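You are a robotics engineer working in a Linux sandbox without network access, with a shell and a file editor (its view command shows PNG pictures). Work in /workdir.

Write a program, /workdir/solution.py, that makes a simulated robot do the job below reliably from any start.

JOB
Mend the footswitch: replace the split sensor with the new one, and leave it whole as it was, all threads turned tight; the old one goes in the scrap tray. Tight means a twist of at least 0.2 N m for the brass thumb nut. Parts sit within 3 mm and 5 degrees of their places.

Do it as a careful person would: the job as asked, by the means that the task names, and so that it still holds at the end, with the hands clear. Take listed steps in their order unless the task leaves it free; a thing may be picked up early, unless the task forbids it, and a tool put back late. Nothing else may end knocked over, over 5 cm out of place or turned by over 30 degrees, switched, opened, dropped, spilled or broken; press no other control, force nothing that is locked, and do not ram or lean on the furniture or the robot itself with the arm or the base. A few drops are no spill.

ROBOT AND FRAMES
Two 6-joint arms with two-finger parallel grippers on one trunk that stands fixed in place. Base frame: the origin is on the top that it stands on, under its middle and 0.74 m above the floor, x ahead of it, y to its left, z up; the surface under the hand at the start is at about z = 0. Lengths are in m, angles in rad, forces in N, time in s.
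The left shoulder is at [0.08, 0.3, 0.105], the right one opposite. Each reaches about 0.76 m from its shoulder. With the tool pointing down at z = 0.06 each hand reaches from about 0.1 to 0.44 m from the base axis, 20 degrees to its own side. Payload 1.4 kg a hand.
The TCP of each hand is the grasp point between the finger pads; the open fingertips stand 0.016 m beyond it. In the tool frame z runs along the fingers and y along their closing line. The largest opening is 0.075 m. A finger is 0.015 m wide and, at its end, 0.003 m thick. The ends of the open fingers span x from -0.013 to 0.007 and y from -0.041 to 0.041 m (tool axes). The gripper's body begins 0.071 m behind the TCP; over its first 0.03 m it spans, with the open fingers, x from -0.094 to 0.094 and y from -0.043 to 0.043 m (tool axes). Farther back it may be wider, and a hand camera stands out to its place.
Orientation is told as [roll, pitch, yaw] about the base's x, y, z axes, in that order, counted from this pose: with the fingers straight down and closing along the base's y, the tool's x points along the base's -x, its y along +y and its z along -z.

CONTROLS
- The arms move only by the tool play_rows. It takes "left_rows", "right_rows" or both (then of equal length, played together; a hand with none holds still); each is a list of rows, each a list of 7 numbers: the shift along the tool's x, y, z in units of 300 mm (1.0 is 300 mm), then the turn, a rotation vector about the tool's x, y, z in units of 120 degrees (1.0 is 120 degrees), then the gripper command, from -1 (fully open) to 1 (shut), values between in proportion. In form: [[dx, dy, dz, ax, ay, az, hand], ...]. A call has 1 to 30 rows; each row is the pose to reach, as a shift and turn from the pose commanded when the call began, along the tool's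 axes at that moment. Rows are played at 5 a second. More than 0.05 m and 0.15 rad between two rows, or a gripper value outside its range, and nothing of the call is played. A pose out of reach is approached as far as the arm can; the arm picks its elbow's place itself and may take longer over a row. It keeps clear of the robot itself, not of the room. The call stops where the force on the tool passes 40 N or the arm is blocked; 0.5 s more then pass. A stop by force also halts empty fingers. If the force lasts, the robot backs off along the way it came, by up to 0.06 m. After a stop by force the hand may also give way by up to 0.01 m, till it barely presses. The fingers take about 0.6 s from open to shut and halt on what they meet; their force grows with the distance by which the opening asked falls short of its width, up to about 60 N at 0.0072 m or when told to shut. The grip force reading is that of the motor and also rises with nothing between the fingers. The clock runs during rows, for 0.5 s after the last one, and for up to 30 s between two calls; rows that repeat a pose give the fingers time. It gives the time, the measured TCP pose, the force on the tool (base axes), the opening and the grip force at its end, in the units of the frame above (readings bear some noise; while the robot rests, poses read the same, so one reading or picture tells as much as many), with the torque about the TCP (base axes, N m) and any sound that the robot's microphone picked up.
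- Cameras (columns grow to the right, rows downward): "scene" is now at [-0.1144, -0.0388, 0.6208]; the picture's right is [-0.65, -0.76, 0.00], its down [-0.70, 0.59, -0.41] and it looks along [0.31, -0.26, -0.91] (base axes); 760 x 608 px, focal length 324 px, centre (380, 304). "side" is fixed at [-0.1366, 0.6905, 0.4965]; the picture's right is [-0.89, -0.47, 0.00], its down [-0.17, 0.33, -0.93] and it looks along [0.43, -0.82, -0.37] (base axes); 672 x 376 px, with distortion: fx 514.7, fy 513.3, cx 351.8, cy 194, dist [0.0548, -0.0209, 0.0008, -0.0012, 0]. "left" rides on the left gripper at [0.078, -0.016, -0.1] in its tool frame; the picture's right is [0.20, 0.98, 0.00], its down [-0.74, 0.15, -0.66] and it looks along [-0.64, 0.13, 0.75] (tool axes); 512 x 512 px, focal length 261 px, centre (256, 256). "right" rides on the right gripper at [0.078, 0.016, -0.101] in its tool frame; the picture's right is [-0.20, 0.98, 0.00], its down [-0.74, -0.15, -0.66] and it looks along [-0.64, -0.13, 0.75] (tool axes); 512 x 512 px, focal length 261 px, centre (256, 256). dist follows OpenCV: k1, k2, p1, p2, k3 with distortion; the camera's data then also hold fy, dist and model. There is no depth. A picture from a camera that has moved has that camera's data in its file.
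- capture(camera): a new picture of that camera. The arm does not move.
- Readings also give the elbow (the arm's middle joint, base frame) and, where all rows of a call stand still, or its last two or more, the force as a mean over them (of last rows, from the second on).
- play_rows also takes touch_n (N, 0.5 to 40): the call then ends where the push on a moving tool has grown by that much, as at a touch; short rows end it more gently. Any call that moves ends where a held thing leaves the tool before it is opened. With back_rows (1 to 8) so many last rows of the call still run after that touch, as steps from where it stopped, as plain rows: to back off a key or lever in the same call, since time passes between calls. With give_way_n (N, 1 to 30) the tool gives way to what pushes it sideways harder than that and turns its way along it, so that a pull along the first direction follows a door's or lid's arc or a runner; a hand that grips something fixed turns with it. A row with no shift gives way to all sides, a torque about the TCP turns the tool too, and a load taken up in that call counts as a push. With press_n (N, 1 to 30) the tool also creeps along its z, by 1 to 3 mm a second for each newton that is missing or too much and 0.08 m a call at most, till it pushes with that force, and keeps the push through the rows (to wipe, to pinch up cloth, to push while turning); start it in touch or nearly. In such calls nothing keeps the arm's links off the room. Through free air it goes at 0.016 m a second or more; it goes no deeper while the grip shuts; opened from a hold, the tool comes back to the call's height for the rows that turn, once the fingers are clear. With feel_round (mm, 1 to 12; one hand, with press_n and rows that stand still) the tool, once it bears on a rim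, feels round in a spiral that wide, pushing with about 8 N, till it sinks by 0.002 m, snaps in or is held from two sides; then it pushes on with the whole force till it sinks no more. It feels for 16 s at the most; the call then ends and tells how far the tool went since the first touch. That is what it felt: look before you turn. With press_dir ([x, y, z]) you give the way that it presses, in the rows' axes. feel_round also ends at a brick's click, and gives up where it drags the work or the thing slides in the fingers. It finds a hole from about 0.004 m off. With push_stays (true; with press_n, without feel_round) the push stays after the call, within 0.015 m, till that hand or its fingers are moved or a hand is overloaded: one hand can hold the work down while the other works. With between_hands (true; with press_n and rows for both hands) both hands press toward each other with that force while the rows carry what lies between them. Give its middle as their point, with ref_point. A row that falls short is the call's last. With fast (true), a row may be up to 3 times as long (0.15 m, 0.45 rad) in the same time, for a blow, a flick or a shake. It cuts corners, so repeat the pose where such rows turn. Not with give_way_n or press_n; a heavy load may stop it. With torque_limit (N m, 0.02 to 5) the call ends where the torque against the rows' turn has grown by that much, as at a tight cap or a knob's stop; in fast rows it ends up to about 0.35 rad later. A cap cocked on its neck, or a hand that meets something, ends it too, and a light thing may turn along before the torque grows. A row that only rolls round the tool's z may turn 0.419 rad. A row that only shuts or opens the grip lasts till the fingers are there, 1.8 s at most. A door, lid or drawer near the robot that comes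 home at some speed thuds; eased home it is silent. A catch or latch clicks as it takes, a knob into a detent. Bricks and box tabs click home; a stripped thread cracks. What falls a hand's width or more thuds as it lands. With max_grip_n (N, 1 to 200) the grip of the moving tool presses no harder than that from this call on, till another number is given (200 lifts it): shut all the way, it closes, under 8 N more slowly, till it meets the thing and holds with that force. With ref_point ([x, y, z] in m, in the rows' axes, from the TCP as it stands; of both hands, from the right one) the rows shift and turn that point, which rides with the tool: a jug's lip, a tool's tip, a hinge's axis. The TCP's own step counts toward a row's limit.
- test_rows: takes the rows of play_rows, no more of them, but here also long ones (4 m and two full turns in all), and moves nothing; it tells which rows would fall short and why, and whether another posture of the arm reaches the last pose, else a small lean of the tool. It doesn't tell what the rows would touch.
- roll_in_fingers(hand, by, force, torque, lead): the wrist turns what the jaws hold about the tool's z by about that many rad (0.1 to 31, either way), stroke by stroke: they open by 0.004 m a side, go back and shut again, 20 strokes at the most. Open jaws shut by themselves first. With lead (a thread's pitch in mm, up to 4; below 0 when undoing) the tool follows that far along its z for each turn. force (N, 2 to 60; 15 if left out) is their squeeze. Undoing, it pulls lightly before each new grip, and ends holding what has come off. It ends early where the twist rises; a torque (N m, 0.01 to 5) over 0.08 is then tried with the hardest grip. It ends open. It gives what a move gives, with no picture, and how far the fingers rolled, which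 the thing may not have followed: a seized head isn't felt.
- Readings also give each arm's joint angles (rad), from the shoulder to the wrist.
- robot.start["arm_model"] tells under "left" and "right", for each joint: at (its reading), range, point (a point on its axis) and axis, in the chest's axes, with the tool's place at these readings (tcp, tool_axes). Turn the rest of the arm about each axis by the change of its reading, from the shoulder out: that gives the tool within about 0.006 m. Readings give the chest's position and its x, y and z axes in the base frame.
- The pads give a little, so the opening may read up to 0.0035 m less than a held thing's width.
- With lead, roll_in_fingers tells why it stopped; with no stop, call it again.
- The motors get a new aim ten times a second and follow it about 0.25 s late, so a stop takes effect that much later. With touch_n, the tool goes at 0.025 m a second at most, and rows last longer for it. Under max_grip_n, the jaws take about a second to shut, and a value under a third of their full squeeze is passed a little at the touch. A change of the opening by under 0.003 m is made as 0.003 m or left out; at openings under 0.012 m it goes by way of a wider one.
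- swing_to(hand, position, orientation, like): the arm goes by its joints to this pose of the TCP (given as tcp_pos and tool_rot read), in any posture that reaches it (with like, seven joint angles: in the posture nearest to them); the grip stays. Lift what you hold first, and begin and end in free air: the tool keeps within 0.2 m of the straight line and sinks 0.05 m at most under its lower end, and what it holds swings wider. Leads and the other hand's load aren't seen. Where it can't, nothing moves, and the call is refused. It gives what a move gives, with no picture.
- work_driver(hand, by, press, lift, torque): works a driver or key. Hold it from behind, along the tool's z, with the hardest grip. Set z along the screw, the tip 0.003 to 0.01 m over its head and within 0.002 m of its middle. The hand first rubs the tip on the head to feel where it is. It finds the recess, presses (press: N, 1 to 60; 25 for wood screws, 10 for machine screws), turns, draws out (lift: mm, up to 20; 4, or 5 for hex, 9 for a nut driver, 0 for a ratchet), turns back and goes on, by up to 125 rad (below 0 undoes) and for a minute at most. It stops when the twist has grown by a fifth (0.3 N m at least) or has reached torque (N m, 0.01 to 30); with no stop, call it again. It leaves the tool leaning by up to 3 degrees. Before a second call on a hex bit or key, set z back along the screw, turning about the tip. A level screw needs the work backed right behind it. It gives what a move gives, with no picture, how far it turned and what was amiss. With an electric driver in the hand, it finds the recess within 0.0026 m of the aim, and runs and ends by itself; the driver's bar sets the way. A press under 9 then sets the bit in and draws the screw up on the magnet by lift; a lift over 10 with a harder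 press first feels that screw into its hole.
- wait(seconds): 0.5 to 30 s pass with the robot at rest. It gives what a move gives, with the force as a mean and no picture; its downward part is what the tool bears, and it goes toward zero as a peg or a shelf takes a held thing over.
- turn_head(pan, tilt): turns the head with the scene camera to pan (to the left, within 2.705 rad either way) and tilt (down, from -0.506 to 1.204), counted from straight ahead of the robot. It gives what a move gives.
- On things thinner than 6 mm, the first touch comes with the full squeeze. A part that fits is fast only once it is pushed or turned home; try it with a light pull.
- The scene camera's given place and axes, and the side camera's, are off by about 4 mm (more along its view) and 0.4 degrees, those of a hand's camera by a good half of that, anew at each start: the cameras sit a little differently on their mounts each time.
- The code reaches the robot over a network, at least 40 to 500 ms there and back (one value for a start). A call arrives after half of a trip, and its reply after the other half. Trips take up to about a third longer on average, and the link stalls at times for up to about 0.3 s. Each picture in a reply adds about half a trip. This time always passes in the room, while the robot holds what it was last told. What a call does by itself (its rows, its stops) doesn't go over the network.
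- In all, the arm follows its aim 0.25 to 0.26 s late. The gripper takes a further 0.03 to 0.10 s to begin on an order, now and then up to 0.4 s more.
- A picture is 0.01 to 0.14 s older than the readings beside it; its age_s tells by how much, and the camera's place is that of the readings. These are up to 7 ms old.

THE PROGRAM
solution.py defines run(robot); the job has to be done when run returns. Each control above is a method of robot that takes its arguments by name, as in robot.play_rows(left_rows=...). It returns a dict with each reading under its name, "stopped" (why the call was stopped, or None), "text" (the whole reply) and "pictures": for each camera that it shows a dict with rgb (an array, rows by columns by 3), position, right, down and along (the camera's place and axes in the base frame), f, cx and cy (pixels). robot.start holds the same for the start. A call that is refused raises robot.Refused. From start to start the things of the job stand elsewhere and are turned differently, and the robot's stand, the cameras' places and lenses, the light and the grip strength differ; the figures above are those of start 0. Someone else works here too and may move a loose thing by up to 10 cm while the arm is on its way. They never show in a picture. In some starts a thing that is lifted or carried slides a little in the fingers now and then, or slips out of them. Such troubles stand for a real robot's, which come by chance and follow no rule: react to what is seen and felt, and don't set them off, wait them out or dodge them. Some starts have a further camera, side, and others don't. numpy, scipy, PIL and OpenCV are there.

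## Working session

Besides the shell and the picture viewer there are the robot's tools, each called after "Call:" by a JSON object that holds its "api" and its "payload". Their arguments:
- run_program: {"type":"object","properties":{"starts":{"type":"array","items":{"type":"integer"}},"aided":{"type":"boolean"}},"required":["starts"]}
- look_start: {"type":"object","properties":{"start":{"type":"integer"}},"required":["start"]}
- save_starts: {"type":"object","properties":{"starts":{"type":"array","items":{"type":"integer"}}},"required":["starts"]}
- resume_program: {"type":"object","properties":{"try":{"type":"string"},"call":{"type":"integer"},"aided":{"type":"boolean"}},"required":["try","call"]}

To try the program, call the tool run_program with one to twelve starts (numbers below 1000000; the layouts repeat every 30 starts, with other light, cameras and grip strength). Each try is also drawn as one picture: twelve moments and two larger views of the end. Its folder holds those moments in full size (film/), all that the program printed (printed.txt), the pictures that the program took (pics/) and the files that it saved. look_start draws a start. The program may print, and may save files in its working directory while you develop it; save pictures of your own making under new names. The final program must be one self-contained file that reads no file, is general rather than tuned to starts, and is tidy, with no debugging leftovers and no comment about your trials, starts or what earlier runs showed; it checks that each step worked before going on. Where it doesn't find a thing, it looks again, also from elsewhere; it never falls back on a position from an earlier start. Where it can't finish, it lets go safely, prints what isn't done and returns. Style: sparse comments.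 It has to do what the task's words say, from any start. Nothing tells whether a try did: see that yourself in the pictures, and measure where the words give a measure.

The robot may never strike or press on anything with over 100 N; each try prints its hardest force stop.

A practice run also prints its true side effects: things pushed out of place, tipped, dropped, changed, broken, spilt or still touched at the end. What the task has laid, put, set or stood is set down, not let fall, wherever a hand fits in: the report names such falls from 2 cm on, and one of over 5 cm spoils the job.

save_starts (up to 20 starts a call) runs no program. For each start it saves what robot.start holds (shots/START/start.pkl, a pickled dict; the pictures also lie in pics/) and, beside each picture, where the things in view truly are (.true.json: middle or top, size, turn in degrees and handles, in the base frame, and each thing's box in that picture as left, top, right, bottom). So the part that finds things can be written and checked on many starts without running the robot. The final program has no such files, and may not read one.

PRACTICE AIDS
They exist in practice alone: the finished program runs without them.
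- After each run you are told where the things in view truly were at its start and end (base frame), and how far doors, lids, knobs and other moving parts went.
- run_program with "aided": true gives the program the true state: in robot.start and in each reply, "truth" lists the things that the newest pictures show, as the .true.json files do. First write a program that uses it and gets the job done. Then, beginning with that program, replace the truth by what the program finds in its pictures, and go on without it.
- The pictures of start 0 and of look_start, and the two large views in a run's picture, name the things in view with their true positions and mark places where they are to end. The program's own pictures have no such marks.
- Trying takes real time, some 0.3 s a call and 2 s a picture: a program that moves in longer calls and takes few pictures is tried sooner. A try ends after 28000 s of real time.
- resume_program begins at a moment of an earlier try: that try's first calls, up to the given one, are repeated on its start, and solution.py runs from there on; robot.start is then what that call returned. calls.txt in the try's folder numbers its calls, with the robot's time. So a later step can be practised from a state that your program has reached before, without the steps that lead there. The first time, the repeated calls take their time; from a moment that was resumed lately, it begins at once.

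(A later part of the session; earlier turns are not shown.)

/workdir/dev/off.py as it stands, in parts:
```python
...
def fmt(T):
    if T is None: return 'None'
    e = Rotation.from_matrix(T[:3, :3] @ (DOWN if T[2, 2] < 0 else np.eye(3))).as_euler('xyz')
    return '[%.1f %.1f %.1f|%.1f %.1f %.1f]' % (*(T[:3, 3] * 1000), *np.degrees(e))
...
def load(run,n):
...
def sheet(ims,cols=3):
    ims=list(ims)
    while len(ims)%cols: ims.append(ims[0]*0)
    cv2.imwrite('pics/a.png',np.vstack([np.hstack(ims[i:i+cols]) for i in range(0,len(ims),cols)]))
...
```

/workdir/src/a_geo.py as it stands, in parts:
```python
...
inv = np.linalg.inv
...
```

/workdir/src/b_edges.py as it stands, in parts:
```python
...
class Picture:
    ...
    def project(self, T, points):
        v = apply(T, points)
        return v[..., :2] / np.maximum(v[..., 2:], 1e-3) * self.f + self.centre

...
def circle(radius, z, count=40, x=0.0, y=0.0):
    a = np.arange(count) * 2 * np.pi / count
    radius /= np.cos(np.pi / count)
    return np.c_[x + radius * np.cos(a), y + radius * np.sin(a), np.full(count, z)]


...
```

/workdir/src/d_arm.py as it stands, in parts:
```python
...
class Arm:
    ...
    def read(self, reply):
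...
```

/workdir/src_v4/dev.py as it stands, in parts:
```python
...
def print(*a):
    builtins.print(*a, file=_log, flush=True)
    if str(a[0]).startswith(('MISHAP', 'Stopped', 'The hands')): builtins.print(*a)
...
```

```bash
cd /workdir; sed -n 1,300p src/e_job.py
```

```text
# ---------------------------------------------------------------- the job

class Job:
    def __init__(self, robot):
        self.robot = robot
        self.head = robot.start["pictures"]["scene"]["position"]
        self.at = {BAR: shift(z=BAR_REST), OLD: shift(z=SEAT), NEW: None, TRAY: None,
                   **{nut: shift(0, y, NUT_REST) for nut, y in STUDS_OF.items()}}
        self.arms = [Arm(robot, hand, self.at) for hand in ("left", "right")]

    # ------------------------------------------------------------ finding things

    def overview(self, target):
        """A picture from the head, turned towards a point of the base frame."""
        towards = target - np.array(self.head)
        tilt = np.arctan2(-towards[2], norm(towards[:2]))
        self.robot.turn_head(pan=float(np.arctan2(towards[1], towards[0])), tilt=float(np.clip(tilt, 0, 1.2)))
        return Picture(self.robot.capture(camera="scene")["pictures"]["scene"])

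    def survey(self):
        """Finds the footswitch and what belongs to it, and makes the nearer arm ready."""
        picture = Picture(self.robot.start["pictures"]["scene"])
        mount, share = spot(picture, MOUNT, (0.25, 0, 0), 0.5)
        for y in (-0.3, 0.3, 0):
            if share > 0.35:
                break
            for arm in self.arms:
                if arm.points[0, 1] * y > 0:
                    arm.move(arm.rest_pose(0.16))
            other = self.overview(np.array([0.25, y, 0]))
            T, more = spot(other, MOUNT, (0.25, y, 0), 0.4)
            if more > share:
                picture, mount, share = other, T, more
        if share < 0.2:
            raise Trouble("the footswitch is not to be seen")
        picture.pose = inv(mount) @ picture.pose
        for part in (NEW, TRAY):
            self.at[part] = self.spot(picture, part, np.eye(4), 0.5)
        for arm in self.arms:
            arm.mount = mount
        self.arms.sort(key=lambda arm: norm(arm.points[0, :2] - mount[:2, 3]))
        self.use(self.arm)

    def use(self, arm):
        """Clears the way for an arm; before its first work it looks at its fingers and at the mount."""
        for idle in self.arms:
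            if idle is not arm and idle.woken and apart(idle.where(), idle.rest_pose()) > 0.03:
                idle.travel(idle.rest_pose())
        if arm.woken:
            return
        arm.move(arm.rest_pose(), OPEN)
        shoulder = apply(inv(arm.base()), arm.points[0])[:2]
        outward, distance = np.arctan2(-shoulder[1], -shoulder[0]), norm(shoulder)
        x, y = shoulder * (1 - min(distance, 0.33) / distance)
        sightings, calibrated = 0, False
        for turn, z in ((0, 0.125), (0.9, 0.1), (-0.9, 0.1), (0.4, 0.125), (-0.4, 0.11)):
            arm.move(downward(x, y, z, outward + turn))
            calibrated = calibrated or arm.calibrate_eye()
            sightings += arm.look().mounted
            if calibrated and sightings >= 3:
                break
        if arm is self.arm and not sightings:
            raise Trouble("the %s hand does not see the footswitch" % arm.hand)
        arm.woken = True

    def floor(self, x, y):
        if abs(x) < 0.055 and abs(y) < 0.13:
            return PLATE_TOP
        return TRAY_FLOOR if self.in_tray([(x, y, 0)]) else 0.0

    def in_tray(self, points):
        tray = self.at[TRAY]
        return tray is not None and (abs(apply(inv(tray), points)[:, :2]) < TRAY.size[:2]).all()

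    def spot(self, picture, part, around, radius):
        """A part's rough pose, turned as near as can be to around; look-alikes are left out."""
        hidden, view = picture.hidden.copy(), inv(picture.pose)
        if part is NEW:
            picture.cover(view, LABEL, 3)
        if part in NUTS or part is TRAY:
            for nut in NUTS:
                if nut is not part and apart(self.at[nut], around) > 0.02:
                    picture.cover(view @ self.at[nut], nut.corners * 0.9, 1)
        T, share = spot(picture, part, around[:3, 3], radius)
        picture.hidden = hidden
        if share < {OLD: 0.22, TRAY: 0.3}.get(part, 0.45):
            return None
        return level(*T[:3, 3], heading(around) + (0 if part.round else wrap(heading(T) - heading(around), np.pi)))

    def height_on_stud(self, picture, nut, z):
        T, share = refine(picture, shift(0, STUDS_OF[nut], z), (0.001, 0.001, 0.003, 0, 0, 0), nut.stages(7, 4, 2, 2))
        return T[2, 3] if share > 0.4 and NUT_REST - 0.003 < T[2, 3] < NUT_FREE + 0.0025 else None

    def locate(self, arm, part, guess):
        """A part's pose as the hand's camera sees it near guess, or None."""
        picture = arm.look()
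        T = self.spot(picture, part, guess, 0.025)
        if T is None or apart(T, guess) > 0.02:
            T = self.spot(picture, part, guess, 0.12)
        if T is None:
            return None
        spin = 0 if part.round else 0.05
        ray = apply(T, (0, 0, part.patches[0][1][2])) - picture.pose[:3, 3]
        free, share = None, 0.2
        for z in [T[2, 3]] + [z for z in (0.003, 0.018, 0.034) if abs(z - T[2, 3]) > 0.007]:
            other, more = refine(picture, shift(*ray * (z - T[2, 3]) / ray[2]) @ T,
                                 (0.006, 0.006, 0.012, 0.08, 0.08 if part.round else 0.02, spin),
                                 part.stages(12, 8, 5, 3, 2, 2))
            if more > share + 0.1:
                free, share = other, more
            if share > 0.55:
                break
        if free is None:
            return None
        if part.round and apart(free, shift(0, STUDS_OF[part])) < 0.005:
            z = self.height_on_stud(picture, part, free[2, 3])
            if z:
                return level(0, STUDS_OF[part], z, heading(guess))
        floor = self.floor(*free[:2, 3])
        z = min([floor] + [SEAT, BAR_REST, NUT_REST] * (floor == PLATE_TOP), key=lambda z: abs(z - free[2, 3]))
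        if not picture.mounted and part is NEW and lean(free) < 0.12:
            flat = arm.learn(picture, part.stages(12, 8, 5, 3, 2, 2), flattened(T, z), (0.01, 0.01, 0, 0, 0, 0.05))
            return free if flat is None else flat
        if abs(z - free[2, 3]) < 0.004 and lean(free) < 0.1:
            flat, flat_share = refine(picture, flattened(free, z), (0.004, 0.004, 0, 0, 0, spin), part.stages(6, 3, 2, 2))
            if flat_share > 0.6 * share:
                return flat
        return free

    def search(self, part, arm):
        """Yields likely places of a part, as seen from the head and then by the hand from further places."""
        last = self.at[part]
        around = np.eye(4) if last is None else flattened(last, 0)
        for offset in (None, (0, 0), (0, 0.15), (0, -0.15), (0.06, 0.3), (0.06, -0.3), (-0.06, 0.07), (0.08, -0.07)):
            pictures = []
            if offset:
                view = self.view_pose(arm, np.clip(around[0, 3] + offset[0], -0.06, 0.04), around[1, 3] + offset[1])
                if view is None:
                    continue
                self.use(arm)
                arm.travel(view, None if arm.load else OPEN)
                pictures.append(arm.look())
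            pictures.append(self.overview(apply(arm.base(), around[:3, 3])))
            pictures[-1].pose = inv(arm.base()) @ pictures[-1].pose
            for picture in pictures:
                T = self.spot(picture, part, around, 0.5 if last is None else 0.15 if part is OLD else 0.3)
                if T is not None:
                    yield raised(T, self.floor(*T[:2, 3]))

    def view_pose(self, arm, x, y):
        out = np.array([x, y]) - apply(inv(arm.base()), arm.points[0])[:2]
        T = downward(x, y, 0.115, np.arctan2(out[1], out[0]))
        return T if arm.reaches(T) else None

    # ------------------------------------------------------------ taking and placing

    def facing(self, arm, part, T, along=0.0):
        """Of the like poses of a part, the one in which the arm holds it best, or None.

        along is how far from its usual place the part is to be gripped.
        """
        hold = inv(arm.held) if arm.load is part else shift(0, along) @ part.hold
        best, least = None, np.inf
        for turn in np.arange(0, 6.28, np.pi / 12 if part.round else np.pi):
            like = T @ level(0, 0, 0, turn)
            if arm.reaches(like @ hold):
                cost = abs(arm.joints_for(like @ hold)[5]) + (9 if part is BAR else 0.5) * (turn > 0 and not part.round)
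                if part.round:
                    fingers = apply(shift(z=0.003) @ like @ hold, finger_points(part.width + 0.012))
                    cost -= 1000 * min(gap(FIXTURES + arm.solids(but=part), fingers).min(), 0.004)
                if cost < least:
                    best, least = like, cost
        return best

    def grasp(self, part, T, arms):
        """The first arm that can take a part at T, if need be off its middle: arm, pose and offset, or None."""
        for along in part.offsets:
            for arm in arms:
                like = self.facing(arm, part, T, along)
                if like is not None:
                    return arm, like, along
        return None

    def aside(self, part, arms):
        """A free place for a part that these arms reach."""
        places = [level(0, y, 0, np.pi / 2) for y in (0.19, 0.24, 0.29, -0.17)]
        if part.round:
            places = [shift(0.037, 1.14 * side * STUDS_OF[part], PLATE_TOP) for side in (1, -1)] + places
        else:
            places = [shift(x, y) for y in (0.04, -0.04, 0.1) for x in (0.085, 0.135)] + places + [shift(0.085, -0.1)]
        for T in places:
            points = apply(T, np.linspace(*part.ends, 20))
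            gaps = [(abs(apply(inv(place), points)[:, :2]) - other.size[:2]).max(1).min()
                    for other, place in self.at.items() if other is not part and place is not None]
            if min(gaps) > part.size[0] + 0.008 and all(self.facing(arm, part, T) is not None for arm in arms):
                return T
        raise Trouble("there is no free place for the %s" % part.name)

    def approach(self, part, arm, T, along):
        """Brings the open fingers round a part, by looks on the way down; None if it is not there."""
        opening = part.width + (0.024 if part in (NEW, OLD) else 0.012)
        near = False
        for _ in range(8):
            hold = shift(0, along) @ part.hold
            tool = shift(z=part.size[2] + 0.022 - hold[2, 3]) @ T @ hold
            if not near:
                tool = raised(tool, np.clip(tool[2, 3] + 0.04, 0.085, 0.1))
                if arm.joints_for(tool) is None:
                    tool = raised(tool, 0.08)
            arm.travel(tool, opening)
            seen = self.locate(arm, part, T)
            if seen is None:
                return None
            astray = abs(apply(inv(T) @ seen, part.ends)[:, :2] - part.ends[:, :2]).max()
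            self.at[part], T = aligned(seen, T if self.at[part] is None else self.at[part]), seen
            if part.round and self.on_stud(part):
                raise Mishap("the %s is on its stud" % part.name)
            if astray > 0.02 or apart(arm.where(), T @ hold) > 0.02 or not arm.reaches(T @ hold):
                grasp, near = self.grasp(part, T, [arm]), False
                if grasp is None:
                    raise Mishap("the %s is out of reach" % part.name)
                _, T, along = grasp
            elif near and astray < 0.004:
                arm.move(T @ hold, pace=0.008)
                return T
            else:
                near = True
        return None

    def pick(self, part, arm):
        """Finds a part and lifts it with this arm; from a place that is awkward for it, the part is first brought nearer."""
        known = [] if self.at[part] is None else [self.at[part]]
        for T in itertools.chain(known, self.search(part, arm)):
            grasp = self.grasp(part, T, [arm]) or self.grasp(part, T, self.arms)
            if grasp is None:
                continue
            taker = grasp[0]
            self.use(taker)
            T = self.approach(part, *grasp)
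            if T is not None:
                taker.grip(part.squeeze)
                taker.take(part, T)
                self.lift(taker)
                if taker is not arm or (part is not OLD and abs((part.hold @ arm.held)[1, 3]) > 0.012):
                    self.put_down(taker, self.aside(part, [taker, arm]))
                    self.pick(part, arm)
                return
        raise Trouble("the %s is not to be found within reach" % part.name)

    def lift(self, arm):
        """Lifts what the hand holds straight up, unless it is fast to something, and gives its pose."""
        part, start = arm.load, arm.where()
        height = CARRY - apply(start @ arm.held, part.ends)[:, 2].min()
        for z in (0.008, height) if height > 0.012 else (height,) if height > 0.002 else ():
            arm.move(shift(z=z) @ start, pace=0.006)
            if arm.pull() > 7:
                arm.move(start, pace=0.006)
                self.at[part] = arm.let_go()
                raise Mishap("the %s does not come free" % part.name)
        return arm.see_load(arm.look())

    def put_down(self, arm, goal):
        """Carries the load over goal, lowers it till it bears, and lets go."""
        part = arm.load
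        goal = self.facing(arm, part, goal)
        if goal is None:
            raise Mishap("the %s cannot be put there" % part.name)
        for _ in range(3):
            arm.travel(raised(goal, CARRY) @ inv(arm.held))
            if apart(arm.see_load(arm.look()), goal) < 0.01:
                break
        self.lower(arm, goal)

    def lower(self, arm, goal):
        part = arm.load
        for above in (0.008, 0.002, -0.003, -0.007, -0.011, -0.015, -0.019):
            tool = shift(z=above) @ goal @ inv(arm.held)
            arm.move(tool, pace=0.012)
            if arm.where()[2, 3] - tool[2, 3] > 0.002 and above < 0.005:
                break
        self.at[part] = flattened(arm.let_go(), goal[2, 3])
        arm.rise()

    def press(self, arm, goal, depth):
        """Lowers the load to depth under goal; where it catches, rubs it round. Tells if it got near goal."""
        arm.move(shift(z=-depth) @ goal @ inv(arm.held), pace=0.004)
        for radius in (0.002, 0.0035, None):
            T = arm.see_load(arm.look())
            down = T[2, 3] < goal[2, 3] + 2 * depth
            if down or not radius:
                return down
            tool = shift(z=-depth) @ goal @ inv(arm.held)
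            ring = [shift(radius * np.cos(a), radius * np.sin(a)) @ tool for a in np.arange(12) * np.pi / 5] + [tool]
            path = [arm.joints_for(T, margin=0) for T in ring]
            if any(q is None for q in path):
                return False
```

```bash
cd /workdir; sed -n 300,570p src/e_job.py; cat src/x9.py; cat buildx.sh; cat lg.sh; cat dev/off.py
```

```text
                return False
            arm.play(arm.against_friction(path))

    def insert(self, arm, goal, entry):
        """Lines the load up over goal, just above the height at which it may catch, and lowers it home."""
        part = arm.load
        goal = self.facing(arm, part, goal)
        if goal is None:
            raise Mishap("the place of the %s is out of reach" % part.name)
        over = raised(goal, entry + 0.004)
        for _ in range(3):
            arm.see_load(arm.hover(raised(goal, CARRY) @ inv(arm.held)))
            for count in range(6):
                arm.move(over @ inv(arm.held), pace=0.01, insist=count > 0)
                T = arm.see_load(arm.look())
                miss = norm((apply(T, part.ends) - apply(over, part.ends))[:, :2], axis=1).max()
                note("  miss", round(miss * 1000, 2))  # dev
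                if miss < 0.0007 + 0.0001 * count:
                    break
            halfway = raised(goal, max(goal[2, 3], entry - 0.005))
            if self.press(arm, halfway, 0.001) and (halfway[2, 3] == goal[2, 3] or self.press(arm, goal, 0.002)):
                self.at[part] = arm.let_go()
                return
        raise Mishap("the %s does not go home" % part.name)

    def recover(self):
        """Sets down what is still held and lifts the hands."""
        for arm in self.arms:
            if arm.load and arm.grips():
                self.lift(arm)
                self.put_down(arm, self.aside(arm.load, [arm]))
            elif arm.load:
                part, T = arm.load, arm.let_go()
                self.at[part] = flattened(T, self.floor(*T[:2, 3]))
            elif arm.opening < CLEAR:
                arm.grip(max(CLEAR, arm.width))
            arm.rise()

    def attempt(self, step, *args):
        """Does a step, beginning it again after each mishap."""
        for count in range(8):
            try:
                if count:
                    self.recover()
                return step(*args)
            except (Mishap, self.robot.Refused) as mishap:
                why = str(mishap)
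                note("MISHAP", why)  # dev
        raise Trouble(why)

    # ------------------------------------------------------------ the nuts

    def nut_height(self, nut, picture=None):
        """Measures how high a nut sits on its stud; if it is not there, notes where it is."""
        y, z = STUDS_OF[nut], self.at[nut][2, 3]
        z = self.height_on_stud(picture or self.arm.look(), nut, z)
        if z is None:
            self.at[nut] = shift(0, y, PLATE_TOP)
            raise Mishap("the %s is not seen on its stud" % nut.name)
        self.at[nut] = shift(0, y, z)
        return z

    def on_stud(self, nut):
        T = self.at[nut]
        return apart(T, shift(0, STUDS_OF[nut])) < 0.003 and NUT_REST - 0.003 < T[2, 3] < NUT_FREE + 0.0025 and lean(T) < 0.1

    def straddle(self, nut, yaw):
        """Puts the open fingers round a nut on its stud, and gives the nut's height."""
        arm, y = self.arm, STUDS_OF[nut]
        self.use(arm)
        z = self.nut_height(nut, arm.hover(downward(0, y, 0.08, yaw), CLEAR))
        arm.move(downward(0, y, z + NUT_GRASP, yaw), pace=0.01)
        return self.nut_height(nut)

    def take_off(self, nut):
        """Runs a nut up its stud by quick strokes, counting its way, and pulls it off by slow ones."""
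        arm, y = self.arm, STUDS_OF[nut]
        if not self.on_stud(nut):
            return self.set_aside(nut)
        low, high = arm.yaw_range(y)
        rise = PITCH * (high - low) / (2 * np.pi)
        z = max(self.straddle(nut, low), NUT_REST)
        for count in range(24):
            if z + rise < THREAD_END - 0.0007:
                arm.stroke(y, z + NUT_GRASP, z + rise + NUT_GRASP, low, high, HARD if count == 0 else nut.squeeze)
            elif self.pull_off(nut, z, low, high):
                self.lift(arm)
                return self.put_down(arm, self.aside(nut, [arm]))
            z = min(z + rise, THREAD_END)
            if count % 4 == 1:
                z = min(z, self.nut_height(nut) + HEIGHT_DOUBT)
            self.at[nut] = shift(0, y, z)
        raise Mishap("the %s does not come up its stud" % nut.name)

    def pull_off(self, nut, z, low, high):
        """Turns a nut under a light pull. Tells if it came off; if not, it is let go again."""
        arm, y = self.arm, STUDS_OF[nut]
        arm.move(downward(0, y, z + NUT_GRASP, low))
        arm.grip(nut.squeeze)
        before = arm.take(nut, shift(0, y, z))
        pulled = arm.where()[2, 3] + 0.005
        arm.move(downward(0, y, pulled, low))
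        arm.stroke(y, pulled, pulled, low, high, nut.squeeze, back=False, rate=0.2)
        arm.move(downward(0, y, pulled + 0.004, high))
        if arm.see_load(arm.look())[2, 3] > before[2, 3] + 0.0035:
            return True
        arm.move(downward(0, y, pulled - 0.004, high))
        arm.let_go()
        arm.play(arm.against_friction(arm.way_back(y, z + NUT_GRASP, high, low)), fast=True)
        return False

    def put_on(self, nut):
        """Starts a nut on its stud, runs it down and turns it tight."""
        arm, y, z = self.arm, STUDS_OF[nut], NUT_REST
        if not self.on_stud(nut):
            self.pick(nut, arm)
            self.insert(arm, shift(0, y, NUT_FREE), STUD_TOP)
            self.at[nut], z = shift(0, y, NUT_FREE), THREAD_END
        low, high = arm.yaw_range(y)
        drop = PITCH * (high - low) / (2 * np.pi)
        z = max(z, self.straddle(nut, high) - HEIGHT_DOUBT)
        for count in range(20):
            if z - drop < NUT_REST + 0.001:
                break
            arm.stroke(y, z + NUT_GRASP - 0.001, z - drop + NUT_GRASP - 0.001, high, low, nut.squeeze)
            z -= drop
            if count % 3 == 2:
                z = max(z, self.nut_height(nut) - HEIGHT_DOUBT)
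            self.at[nut] = shift(0, y, z)
        else:
            raise Mishap("the %s does not run down its stud" % nut.name)
        self.tighten(y, low, high)
        arm.rise()
        if self.nut_height(nut) > NUT_REST + 0.0025:
            raise Mishap("the %s is tight before it is down" % nut.name)

    def tighten(self, y, low, high):
        """Turns a nut by long steps till it bears, then by short ones till it is tight."""
        arm, z, peak = self.arm, NUT_REST + NUT_GRASP, 0
        for _ in range(7):
            yaw = high - 0.1
            arm.move(downward(0, y, z, yaw))
            friction = np.clip(arm.twist(), 0.04, 0.2)
            arm.grip(HARD)
            if not arm.grips():
                raise Mishap("the fingers missed a nut")
            while peak < TIGHT and yaw > low + 0.1:
                step = min(0.42 if peak < 0.1 else 0.09, yaw - low)
                arm.stroke(y, z, z, yaw, yaw - step, HARD, back=False)
                yaw, peak = yaw - step, max(peak, arm.twist() - friction)
            arm.grip(CLEAR)
            if peak >= TIGHT:
                return
            arm.play(arm.against_friction(arm.way_back(y, z, yaw, high)), fast=True)
            arm.look()
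        raise Mishap("a nut does not get tight")

    # ------------------------------------------------------------ the other parts

    def set_aside(self, part):
        self.pick(part, self.arm)
        self.put_down(self.arm, self.aside(part, [self.arm]))

    def find_tray(self, arm):
        self.at[TRAY] = next(self.search(TRAY, arm), None)
        if self.at[TRAY] is None:
            raise Trouble("the scrap tray is not to be seen")

    def place_in_tray(self, arm):
        """The place nearest to the tray's middle to which the arm can bring the split sensor, or None."""
        for x, y, yaw in sorted(itertools.product((0, 1, -1), repeat=3), key=norm):
            T = self.facing(arm, OLD, raised(self.at[TRAY], TRAY_FLOOR) @ level(0.014 * x, 0.012 * y, 0, 0.17 * yaw))
            if T is not None:
                return T
        return None

    def over_tray(self, arm):
        """Carries the split sensor over the tray, and gives its place in it."""
        goal = self.place_in_tray(arm)
        for _ in range(5):
            if goal is None:
                break
            arm.travel(raised(goal, CARRY) @ inv(arm.held))
            picture = arm.look()
            T = arm.see_load(picture)
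            picture.cover(inv(arm.eye) @ arm.held, OLD.corners)
            tray = self.spot(picture, TRAY, raised(self.at[TRAY], 0), 0.12)
            if tray is None:
                self.find_tray(arm)
            else:
                self.at[TRAY] = tray
            goal = self.place_in_tray(arm)
            if tray is not None and goal is not None and apart(T, goal) < 0.02 and abs(wrap(heading(T) - heading(goal))) < 0.25:
                return goal
        raise Mishap("the hand does not get over the scrap tray")

    def scrap(self):
        if self.at[TRAY] is None:
            self.find_tray(self.arm)
        arm = next((arm for arm in self.arms if self.place_in_tray(arm) is not None), None)
        if arm is None:
            self.at[TRAY] = None
            raise Mishap("the scrap tray is out of reach")
        if not self.in_tray(apply(self.at[OLD], OLD.ends)):
            self.pick(OLD, arm)
            self.lower(arm, self.over_tray(arm))
        T = self.locate(arm, OLD, self.at[OLD])
        if T is not None:
            self.at[OLD] = T
        if not self.in_tray(apply(self.at[OLD], OLD.ends)):
            raise Mishap("the split sensor is not in the tray")

    def fit_part(self, part, height, entry):
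        arm, goal = self.arm, shift(z=height)
        self.pick(part, arm)
        self.insert(arm, goal, entry)
        arm.rise(0.07)
        T = self.locate(arm, part, self.at[part])
        if T is not None:
            self.at[part] = T
        if T is None or norm(abs(apply(T, part.ends)) - abs(apply(goal, part.ends)), axis=1).max() > 0.002:
            raise Mishap("the %s does not sit in its place" % part.name)

    def retire(self):
        self.recover()
        for arm in self.arms:
            if arm.woken:
                arm.travel(arm.rest_pose(), OPEN)

    def release(self):
        """Sets down what is held right where it is, and lifts the hands."""
        for arm in self.arms:
            with contextlib.suppress(Trouble, self.robot.Refused):
                if arm.load:
                    T = arm.where() @ arm.held
                    self.lower(arm, raised(T, self.floor(*T[:2, 3])))
            with contextlib.suppress(Trouble, self.robot.Refused):
                arm.load = None
                arm.grip(max(CLEAR, arm.width))
                arm.rise(0.12)


def run(robot):
    job = None if RESUME else Job(robot)
    steps = [("find the footswitch", Job.survey),
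             *[("take off the " + nut.name, Job.take_off, nut) for nut in NUTS],
             ("take off the bar", Job.set_aside, BAR),
             ("scrap the split sensor", Job.scrap),
             ("fit the new sensor", Job.fit_part, NEW, SEAT, CRADLE_TOP),
             ("put back the bar", Job.fit_part, BAR, BAR_REST, STUD_TOP),
             *[("put back and tighten the " + nut.name, Job.put_on, nut) for nut in NUTS]]
    job, steps = dev_begin(job, robot, steps)  # dev
    try:
        while steps:
            job.attempt(steps[0][1], job, *steps[0][2:])
            if checkpoint(job, steps[0][0]): return  # dev
            steps.pop(0)
    except Trouble as why:
        print("Stopped: %s. Not done: %s." % (why, "; ".join(step[0] for step in steps)))
    try:
        job.attempt(job.retire)
    except Trouble as why:
        job.release()
        print("The hands may not be clear: %s." % why)

def run(robot):
    job = restore(robot, '/workdir/runs/021_start138/cp_undo0.pkl')
    arm, nut = job.arm, NUTS[1]
    arm.read(robot.start); arm.restart(); arm.opening = CLEAR
    arm.look()
    y = STUDS_OF[nut]
    low, high = arm.yaw_range(y)
    z = job.nut_height(nut); print('z', z, low, high)
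    arm.move(downward(0, y, 0.058, low))
    arm.grip(nut.squeeze)
    for dz in (0.002, 0.004, 0.006, 0.008, 0.010):
        arm.move(downward(0, y, 0.058 + dz, low))
        arm.look()
        print([ (t['centre'], t['yaw'], t['foot_top_z']) for t in arm.robot.last_truth if 'nut' in t['name']])
#!/bin/bash
cd /workdir
{ cat src/a_geo.py src/b_edges.py src/c_parts.py src/d_arm.py src/dev.py; echo "RESUME = None; STOP = ''"; cat src/e_job.py src/$1.py; } > solution.py
python3 -m py_compile solution.py; date
#!/bin/bash
# usage: lg.sh RUN [from-regex] [lines] : compact log
sed -n "/${2:-.}/,\$p" runs/$1/log.txt | grep -v "^  refine\|^  sight\|^  pic [0-9]* $\|^    \|^  File\|^Traceback\|^$" | sed 's/aim-q \[[^]]*\] //; s/ play / /; s/{.fast.: True}/fast/' | cut -c1-${W:-190} | head -${3:-80}
import sys,pickle,json,time,numpy as np,cv2
for f in ('a_geo','b_edges','c_parts','d_arm'): exec(open(f'src/{f}.py').read())
np.set_printoptions(precision=2,suppress=True,linewidth=200)
def fmt(T):
    if T is None: return 'None'
    e = Rotation.from_matrix(T[:3, :3] @ (DOWN if T[2, 2] < 0 else np.eye(3))).as_euler('xyz')
    return '[%.1f %.1f %.1f|%.1f %.1f %.1f]' % (*(T[:3, 3] * 1000), *np.degrees(e))
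QUIET=False
def note(kind,*a):
    if not QUIET: print(kind,*[fmt(x) if isinstance(x,np.ndarray) and x.shape==(4,4) else x for x in a])
def load(run,n):
    k=pickle.load(open(f'runs/{run}/k{n:03d}.pkl','rb')); P=k['pose']
    p=Picture(dict(f=k.get('f',261.1),cx=k['rgb'].shape[1]/2,cy=k['rgb'].shape[0]/2,right=P[:3,0],down=P[:3,1],along=P[:3,2],position=P[:3,3],rgb=k['rgb']))
    if 'hidden' in k: p.hidden=k['hidden'].copy()
    else:
        c=inv(k['eye']); p.cover(c,HAND_BODY)
        for side in (1,-1):
            corners=finger_outline(k['width'],side); p.cover(c,corners[:5]); root=corners[5]+[0,0.02*side,-0.03]
            p.cover(c,[corners[0],corners[4],corners[5],root,root-[0,0.035*side,0]])
    p.tool=P@inv(k['eye']); p.k=k
    return p
def draw(p,T,edges,box=None,size=600,reach=2):
    V=inv(p.pose)@T
    pts=np.concatenate([p.project(V,e.points) for e in edges]); pts=pts[p.shows(pts)] if p.shows(pts).any() else pts
    if box is None:
        c=(pts.min(0)+pts.max(0))/2; h=(pts.max(0)-pts.min(0)).max()/2+12; box=(c[0]-h,c[1]-h,2*h)
    S=size/box[2]
    im=cv2.warpAffine(np.ascontiguousarray(p.rgb[...,::-1]).astype(np.uint8),np.array([[S,0,-box[0]*S],[0,S,-box[1]*S]]),(size,size),flags=cv2.INTER_CUBIC)
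    for e in edges:
        P,u,n,_=p.find_edges(V,e,reach); m=p.project(V,P)
        for a,b,nn in zip(m,u,n):
            ok=abs((a-b)@nn)<0.7
            cv2.circle(im,tuple(((a-box[:2])*S).astype(int)),2,(0,255,0) if ok else (255,0,255),-1)
            if not ok: cv2.line(im,tuple(((a-box[:2])*S).astype(int)),tuple(((b-box[:2])*S).astype(int)),(255,0,255),1)
    return im
def sheet(ims,cols=3):
    ims=list(ims)
    while len(ims)%cols: ims.append(ims[0]*0)
    cv2.imwrite('pics/a.png',np.vstack([np.hstack(ims[i:i+cols]) for i in range(0,len(ims),cols)]))
PARTS={p.name:p for p in (*NUTS,BAR,NEW,OLD,TRAY)}
def solids_of(p):
    at={PARTS[k]:T for k,T in p.k['at'].items()}
    if p.k['load']: at[PARTS[p.k['load']]]=p.tool@p.k['held']
    return [(T,b) for part,T in at.items() if T is not None and part is not TRAY for b in part.boxes]
def prep(run,n):
    p=load(run,n)
    if p.k['load']: p.cover(inv(p.k['eye'])@p.k['held'],PARTS[p.k['load']].corners,3)
    return p
```

```bash
cd /workdir; W=170 ./lg.sh 025_start157 "checkpoint undo0" 110 | grep -v "fast" | cut -c1-200 | head -70; ls runs/025_start157 | head -5; cat runs/025_start157/printed.txt | tail -5
```

```text
=== checkpoint undo0 call 63 sim 120.2 real 196
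  126s r 28  [-0.1 -97.2 79.9|0.1 -0.0 -152.4] w39.3 F [0.7, 0.1, -0.2] M 0.05 G 0.0  
  128s r 3  [-1.3 -96.4 50.0|-0.3 -0.2 -151.9] w39.3 F [0.5, -0.7, 1.7] M -0.01 G 0.0  
  178s r 1  [-1.2 -97.1 56.9|-0.4 0.1 -152.3] w38.2 F [0.2, -0.6, -0.4] M 0.0 G 0.1  
  180s r 1  [-1.0 -97.8 56.9|-0.1 -0.1 -152.3] w25.3 F [-0.5, 1.6, 0.0] M 0.0 G 15.8  
  pic 22 brass thumb nut [0.257, -0.387, 0.044] yaw -117.0 tilt 0 z [0.037, 0.051]
  held [-0.1 -0.3 -0.3|-0.0 -0.0 0.0] 0.85 [-0.3 -97.2 36.9|0.0 0.2 -62.2]
  181s r 1  [-0.5 -96.3 57.0|-0.4 -0.0 -152.1] w25.3 F [-0.3, 0.6, -4.8] M 0.06 G 15.4  
  187s r 1  [0.1 -94.5 57.5|0.2 -0.6 100.0] w25.3 F [0.9, -2.4, -6.3] M -0.01 G 15.4  
  pic 23 brass thumb nut [0.257, -0.387, 0.045] yaw 135.0 tilt 0 z [0.038, 0.052]
  held [-0.1 -0.4 -0.3|-0.0 -0.0 0.0] 0.77 [0.3 -97.3 38.5|-0.4 -0.3 -170.1]
  188s r 1  [0.9 -96.8 57.9|-0.2 0.2 99.8] w25.3 F [2.2, -1.6, 0.5] M -0.04 G 16.0  
  189s r 1  [0.8 -97.0 57.8|-0.2 0.3 99.8] w39.3 F [1.5, -1.0, -0.3] M 0.01 G 0.0  
  193s r 1  [-1.7 -96.7 56.9|-0.1 -0.1 -152.1] w39.3 F [0.4, -0.5, 0.1] M 0.03 G 0.0  
  194s r 1  [-0.6 -99.5 57.2|0.4 -0.2 -152.4] w25.3 F [1.2, 0.6, 0.4] M -0.05 G 15.5  
  pic 24 brass thumb nut [0.257, -0.387, 0.045] yaw 135.0 tilt 0 z [0.038, 0.052]
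  held [-0.1 0.1 -1.1|0.0 -0.0 0.0] 0.79 [-0.1 -97.3 37.6|0.0 -0.3 -62.2]
  196s r 1  [-0.4 -96.5 56.5|0.1 0.0 -152.1] w25.3 F [0.1, 2.2, -3.3] M -0.03 G 15.5  
  202s r 1  [-1.5 -96.1 64.3|0.0 -0.2 99.8] w25.3 F [0.1, -0.5, -2.0] M 0.0 G 15.4  
  pic 25 brass thumb nut [0.254, -0.387, 0.053] yaw 27.0 tilt 0 z [0.046, 0.06]
  held [-0.1 0.1 -1.1|0.0 -0.0 0.0] 0.77 [-2.5 -97.6 46.6|-0.1 -0.1 -170.3]
  pic 26 brass thumb nut [0.254, -0.387, 0.053] yaw 27.0 tilt 0 z [0.046, 0.06]
  held [-0.1 0.1 -1.1|0.0 -0.0 0.0] 0.77 [-2.3 -97.7 46.8|-0.1 -0.2 -170.3]
  205s r 20  [17.9 -105.7 69.4|0.7 1.9 38.0] w22.7 F [-2.2, 0.5, -1.5] M 0.03 G 0.0 stopped in row 10 (right hand): the held thing left the tool; the commanded pose is no
  206s r 0 restart [17.7 -105.5 69.6|0.7 1.9 38.0] w22.7 F [-0.4, 0.2, -0.6] M -0.01 G 0.0  
MISHAP the right nut slipped out
^^^^^^^^^^^^^^^^^^^^^^^^^^^^^^^^^^
<run_path>.Mishap: the right nut slipped out
  207s r 1  [17.7 -105.3 69.6|0.7 1.9 38.0] w39.8 F [-0.2, -0.4, -0.3] M -0.01 G 0.0  
  208s r 1  [16.3 -104.7 79.1|1.0 2.1 38.0] w39.8 F [-0.5, 1.1, -1.0] M 0.03 G 0.1  
  211s r 10  [17.1 -105.4 85.8|0.1 0.1 -22.1] w39.8 F [1.1, -0.3, -0.2] M 0.01 G 0.1  
  pic 27 brass thumb nut [0.321, -0.397, 0.013] yaw -159.0 tilt 144 z [-0.003, 0.028]
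  spot right nut None 0
  spot right nut [59.1 -105.5 10.2|0.0 0.0 0.0] 0.53
  212s r 2  [52.2 -101.3 87.7|-0.1 0.0 -22.1] w39.8 F [-3.1, 1.0, -1.2] M 0.03 G 0.1  
  pic 28 brass thumb nut [0.321, -0.397, 0.013] yaw -159.0 tilt 144 z [-0.003, 0.028]
  spot right nut [59.3 -104.6 11.0|0.0 0.0 0.0] 0.81
  spot right nut [20.3 -384.6 0.0|0.0 0.0 0.0] 0.72
  217s r 10  [19.3 -385.0 87.8|0.2 -0.3 -67.4] w39.8 F [-2.2, 4.2, -1.8] M 0.03 G 0.0  
  spot mount [90.0 34.0 0.0|0.0 0.0 -44.0] 0.0
  pic 29 brass thumb nut [0.321, -0.397, 0.013] yaw -159.0 tilt 144 z [-0.003, 0.028]
  spot right nut [-3.7 -382.6 0.0|0.0 0.0 0.0] 0.1
  spot right nut [-39.7 -322.6 0.0|0.0 0.0 0.0] 0.38
  221s r 10  [41.1 -102.7 113.9|0.0 0.2 -22.9] w74.7 F [1.0, -1.6, 0.4] M 0.01 G 0.0  
  pic 30 brass thumb nut [0.321, -0.397, 0.013] yaw -159.0 tilt 144 z [-0.003, 0.028]
  spot right nut [65.3 -108.6 0.0|0.0 0.0 0.0] 0.89
  223s r 3  [67.6 -107.8 84.9|0.1 0.1 -6.9] w38.7 F [-2.4, 0.3, -1.0] M -0.01 G 0.1  
  pic 31 brass thumb nut [0.346, -0.449, 0.007] yaw -128.0 tilt 179 z [0.0, 0.014]
  spot right nut None 0
  spot right nut [81.3 -144.6 0.0|0.0 0.0 0.0] 0.89
  225s r 3  [82.6 -147.0 84.9|-1.3 0.4 -21.8] w38.7 F [-2.0, 0.9, 0.6] M 0.04 G 0.1  
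  spot mount [110.0 8.0 0.0|0.0 0.0 -36.0] 0.0
  pic 32 brass thumb nut [0.357, -0.476, 0.007] yaw -115.0 tilt 180 z [0.0, 0.014]
  spot right nut None 0
  spot right nut [93.8 -183.9 4.1|0.0 0.0 0.0] 0.83
  228s r 3  [94.9 -186.8 85.5|-0.9 -0.2 -37.3] w38.7 F [-2.8, 2.2, -2.0] M 0.01 G 0.0  
  spot mount [100.0 66.0 0.0|0.0 0.0 -24.0] 0.0
  pic 33 brass thumb nut [0.357, -0.476, 0.007] yaw -115.0 tilt 180 z [0.0, 0.014]
  spot right nut [96.9 -187.3 7.1|0.0 0.0 0.0] 0.93
  230s r 4  [96.7 -190.1 42.0|0.1 -0.2 -37.0] w38.7 F [-1.3, 0.3, 3.2] M -0.04 G 0.1  
  spot mount [92.0 -12.0 0.0|0.0 0.0 -20.0] 0.0
  pic 34 brass thumb nut [0.357, -0.476, 0.007] yaw -115.0 tilt 180 z [0.0, 0.014]
  spot right nut [98.5 -188.2 0.0|0.0 0.0 0.0] 0.95
  233s r 2  [98.5 -189.5 29.8|0.2 -0.6 -37.1] w38.7 F [-2.6, -0.2, 4.8] M -0.05 G 0.2  
  234s r 1  [98.9 -188.3 27.9|0.1 -0.9 -37.1] w24.0 F [-1.8, 0.2, 5.3] M 0.04 G 1.4  
MISHAP the fingers missed the right nut
", line 1170, in attempt
<run_path>.Mishap: the fingers missed the right nut
  235s r 1  [98.3 -188.5 25.4|0.1 -0.2 -37.2] w37.7 F [-2.7, 1.0, 4.0] M 0.0 G 0.0  
  237s r 6  [98.2 -189.6 78.1|-0.0 0.3 -37.4] w38.0 F [-0.9, 0.6, -1.4] M -0.01 G 0.1  
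calls.txt
cp_baroff.pkl
cp_baron.pkl
cp_new.pkl
cp_nut0.pkl
MISHAP a nut does not get tight
MISHAP the right nut is not seen on its stud
MISHAP the right nut does not come free
MISHAP the right nut slipped out
Stopped: the right nut slipped out. Not done: put back and tighten the right nut.
```

```bash
cd /workdir; cat > /tmp/v.py <<'E'
exec(open('dev/off.py').read())
import glob
QUIET=True
ims=[]
n=len(glob.glob('runs/025_start157/k*.pkl'))
for i in range(n):
    k=pickle.load(open(f'runs/025_start157/k{i:03d}.pkl','rb'))
    t=[t for t in k['truth'] if 'nut' in t['name'] and t['tilt']>100]
    if t: print(i,round(k['time']),k['mounted'],k['load'],t[0]['centre'],t[0]['tilt'],t[0]['foot_top_z'],fmt(k['pose']@inv(k['eye'])))
print(k['truth'][0])
E
python3 /tmp/v.py | cut -c1-170 | awk 'NR%2==1' | head -50
```

```text
27 211 True None [0.321, -0.397, 0.013] 144 [-0.003, 0.028] [17.1 -102.8 85.1|0.3 0.2 -21.7]
29 217 False None [0.321, -0.397, 0.013] 144 [-0.003, 0.028] [19.3 -385.0 87.8|0.2 -0.3 -67.4]
31 223 True None [0.346, -0.449, 0.007] 179 [0.0, 0.014] [66.8 -108.2 85.2|0.1 0.1 -7.0]
33 228 False None [0.357, -0.476, 0.007] 180 [0.0, 0.014] [94.9 -186.8 85.5|-0.9 -0.2 -37.3]
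35 238 False None [0.357, -0.476, 0.007] 180 [0.0, 0.014] [99.4 -188.5 83.1|-0.0 0.2 -36.6]
37 243 False None [0.357, -0.476, 0.007] 180 [0.0, 0.014] [97.1 -187.8 35.3|0.1 0.2 -36.9]
39 250 False right nut [0.358, -0.475, 0.05] 179 [0.043, 0.058] [100.4 -186.6 71.2|-0.2 -0.1 -36.6]
41 259 True None [0.293, -0.398, 0.018] 180 [0.011, 0.025] [36.8 -108.2 41.3|-0.6 1.3 -30.1]
43 265 True right nut [0.292, -0.398, 0.053] 179 [0.046, 0.06] [33.4 -107.8 63.1|-0.3 0.7 -29.8]
45 274 True None [0.294, -0.401, 0.018] 180 [0.011, 0.025] [-0.7 26.3 100.5|0.2 -0.1 -90.2]
47 279 True None [0.294, -0.401, 0.018] 180 [0.011, 0.025] [0.1 26.8 50.8|-0.5 -0.1 -90.4]
49 283 True bar [0.294, -0.401, 0.018] 180 [0.011, 0.025] [83.9 68.2 70.7|0.0 -0.2 -90.6]
51 293 True None [0.294, -0.401, 0.018] 180 [0.011, 0.025] [0.1 -0.2 48.1|-0.3 0.1 -90.0]
53 299 True split sensor [0.294, -0.401, 0.018] 180 [0.011, 0.025] [-1.1 -2.8 64.9|-0.2 -0.3 -90.7]
55 308 False None [0.294, -0.401, 0.018] 180 [0.011, 0.025] [-14.2 -269.9 77.8|-0.1 0.3 -62.4]
57 318 False None [0.294, -0.401, 0.018] 180 [0.011, 0.025] [-5.8 308.0 39.2|0.1 -0.1 -21.6]
59 326 True new sensor [0.294, -0.401, 0.018] 180 [0.011, 0.025] [-4.6 308.8 63.8|-0.2 -0.1 -22.0]
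61 332 True new sensor [0.294, -0.401, 0.018] 180 [0.011, 0.025] [-2.3 0.3 41.9|-0.3 -0.1 -89.8]
63 334 True new sensor [0.294, -0.401, 0.018] 180 [0.011, 0.025] [0.1 0.5 43.6|0.0 -0.1 -90.0]
65 337 True new sensor [0.294, -0.401, 0.018] 180 [0.011, 0.025] [-0.7 0.0 30.9|-0.2 -0.2 -90.0]
67 343 True None [0.294, -0.401, 0.018] 180 [0.011, 0.025] [84.0 65.1 85.5|0.5 -0.0 -90.3]
69 348 True None [0.294, -0.401, 0.018] 180 [0.011, 0.025] [81.9 68.1 25.4|-0.1 -0.2 -89.6]
71 354 True bar [0.294, -0.401, 0.018] 180 [0.011, 0.025] [-2.6 27.9 75.1|-0.6 -0.7 -89.7]
73 356 True bar [0.294, -0.401, 0.018] 180 [0.011, 0.025] [-0.8 28.1 74.8|-0.0 -0.6 -89.9]
75 359 True bar [0.294, -0.401, 0.018] 180 [0.011, 0.025] [-1.1 29.2 74.9|-0.0 -0.4 -89.5]
77 362 True bar [0.294, -0.401, 0.018] 180 [0.011, 0.025] [-0.8 28.6 63.5|-0.0 -0.5 -89.7]
79 366 True None [0.294, -0.401, 0.018] 180 [0.011, 0.025] [-1.2 30.1 69.5|-0.1 -0.2 -89.9]
81 373 True None [0.294, -0.401, 0.018] 180 [0.011, 0.025] [35.5 110.0 47.5|-0.2 -0.1 30.1]
83 378 True left nut [0.294, -0.401, 0.018] 180 [0.011, 0.025] [35.1 107.2 65.6|0.0 0.3 30.2]
85 381 True left nut [0.294, -0.401, 0.018] 180 [0.011, 0.025] [0.4 97.7 66.9|-0.0 0.2 30.0]
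87 384 True left nut [0.294, -0.401, 0.018] 180 [0.011, 0.025] [0.8 97.0 58.0|-0.2 0.1 30.0]
89 392 True None [0.294, -0.401, 0.018] 180 [0.011, 0.025] [-0.9 96.4 58.0|0.5 0.1 154.4]
91 434 True None [0.294, -0.401, 0.018] 180 [0.011, 0.025] [0.7 94.3 51.9|0.5 0.2 154.1]
93 481 True None [0.294, -0.4, 0.018] 180 [0.011, 0.025] [-0.2 96.9 78.8|0.3 -0.5 -74.6]
95 486 True None [0.294, -0.4, 0.018] 180 [0.011, 0.025] [37.3 -110.2 45.3|0.2 -0.2 -30.3]
97 491 True right nut [0.294, -0.401, 0.053] 180 [0.046, 0.06] [35.8 -110.5 64.5|0.0 0.2 -30.3]
99 494 True right nut [0.257, -0.387, 0.054] 180 [0.047, 0.061] [-1.5 -96.3 65.6|0.1 0.1 -30.4]
101 503 True None [0.257, -0.386, 0.039] 180 [0.032, 0.046] [-1.1 -98.7 80.0|0.0 0.3 97.4]
103 513 True None [0.257, -0.386, 0.039] 180 [0.032, 0.046] [-6.1 -111.7 41.6|1.2 0.9 -90.4]
105 525 True None [0.254, -0.387, 0.039] 180 [0.032, 0.046] [-2.9 -109.5 87.4|0.4 -0.1 -120.0]
107 535 True None [0.254, -0.387, 0.039] 180 [0.032, 0.046] [-1.2 -97.2 49.1|0.4 -0.1 97.4]
109 574 True None [0.254, -0.387, 0.039] 180 [0.032, 0.046] [-1.6 -97.4 49.9|0.4 -0.4 97.4]
111 611 True None [0.254, -0.387, 0.039] 180 [0.032, 0.046] [-1.3 -97.8 50.5|0.2 -0.5 97.6]
113 649 True None [0.254, -0.387, 0.039] 180 [0.032, 0.046] [-1.9 -96.3 50.9|0.1 -0.3 97.3]
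115 671 True None [0.254, -0.387, 0.039] 180 [0.032, 0.046] [-1.0 -97.4 79.7|0.2 -0.1 100.1]
117 693 True None [0.254, -0.387, 0.039] 180 [0.032, 0.046] [-2.1 -95.7 49.7|0.3 -0.5 100.6]
119 733 True None [0.254, -0.387, 0.039] 180 [0.032, 0.046] [-2.5 -97.0 50.5|0.1 -0.3 100.6]
121 773 True None [0.254, -0.387, 0.039] 180 [0.032, 0.046] [-1.1 -96.5 50.7|0.3 -0.4 100.4]
123 814 True None [0.253, -0.387, 0.039] 180 [0.032, 0.046] [-1.0 -96.1 50.7|0.2 -0.4 100.1]
125 818 True None [0.253, -0.387, 0.039] 180 [0.032, 0.046] [-1.3 -95.5 49.2|0.3 -0.1 100.4]
```

```bash
cd /workdir; cat > /tmp/v.py <<'E'
exec(open('dev/off.py').read())
QUIET=True
ims=[]
def crop(run,i,P,size=400):
    p=load(run,i); V=inv(p.pose)
    pts=p.project(V,circle(0.016,0.007)+P); c=pts.mean(0); h=(pts.max(0)-pts.min(0)).max()/2+10
    S=size/(2*h)
    im=cv2.warpAffine(np.ascontiguousarray(p.rgb[...,::-1]).astype(np.uint8),np.array([[S,0,-(c[0]-h)*S],[0,S,-(c[1]-h)*S]]),(size,size),flags=cv2.INTER_CUBIC)
    cv2.putText(im,f'{i} x{S:.1f}',(5,20),0,0.6,(255,255,255),1)
    return im
r='025_start157'
for i,P in ((33,(0.097,-0.187,0)),(37,(0.097,-0.188,0)),(94,(0.037,-0.11,0.0102)),(95,(0.037,-0.11,0.0102)),(97,(0.036,-0.11,0.046)),(101,(0,-0.097,0.032)),(80,(0.037,0.11,0.0102)),(81,(0.037,0.11,0.0102)),(83,(0.036,0.107,0.046))):
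    ims.append(crop(r,i,np.array(P)))
sheet(ims,3)
E
python3 /tmp/v.py
```

```text
(no output)
```

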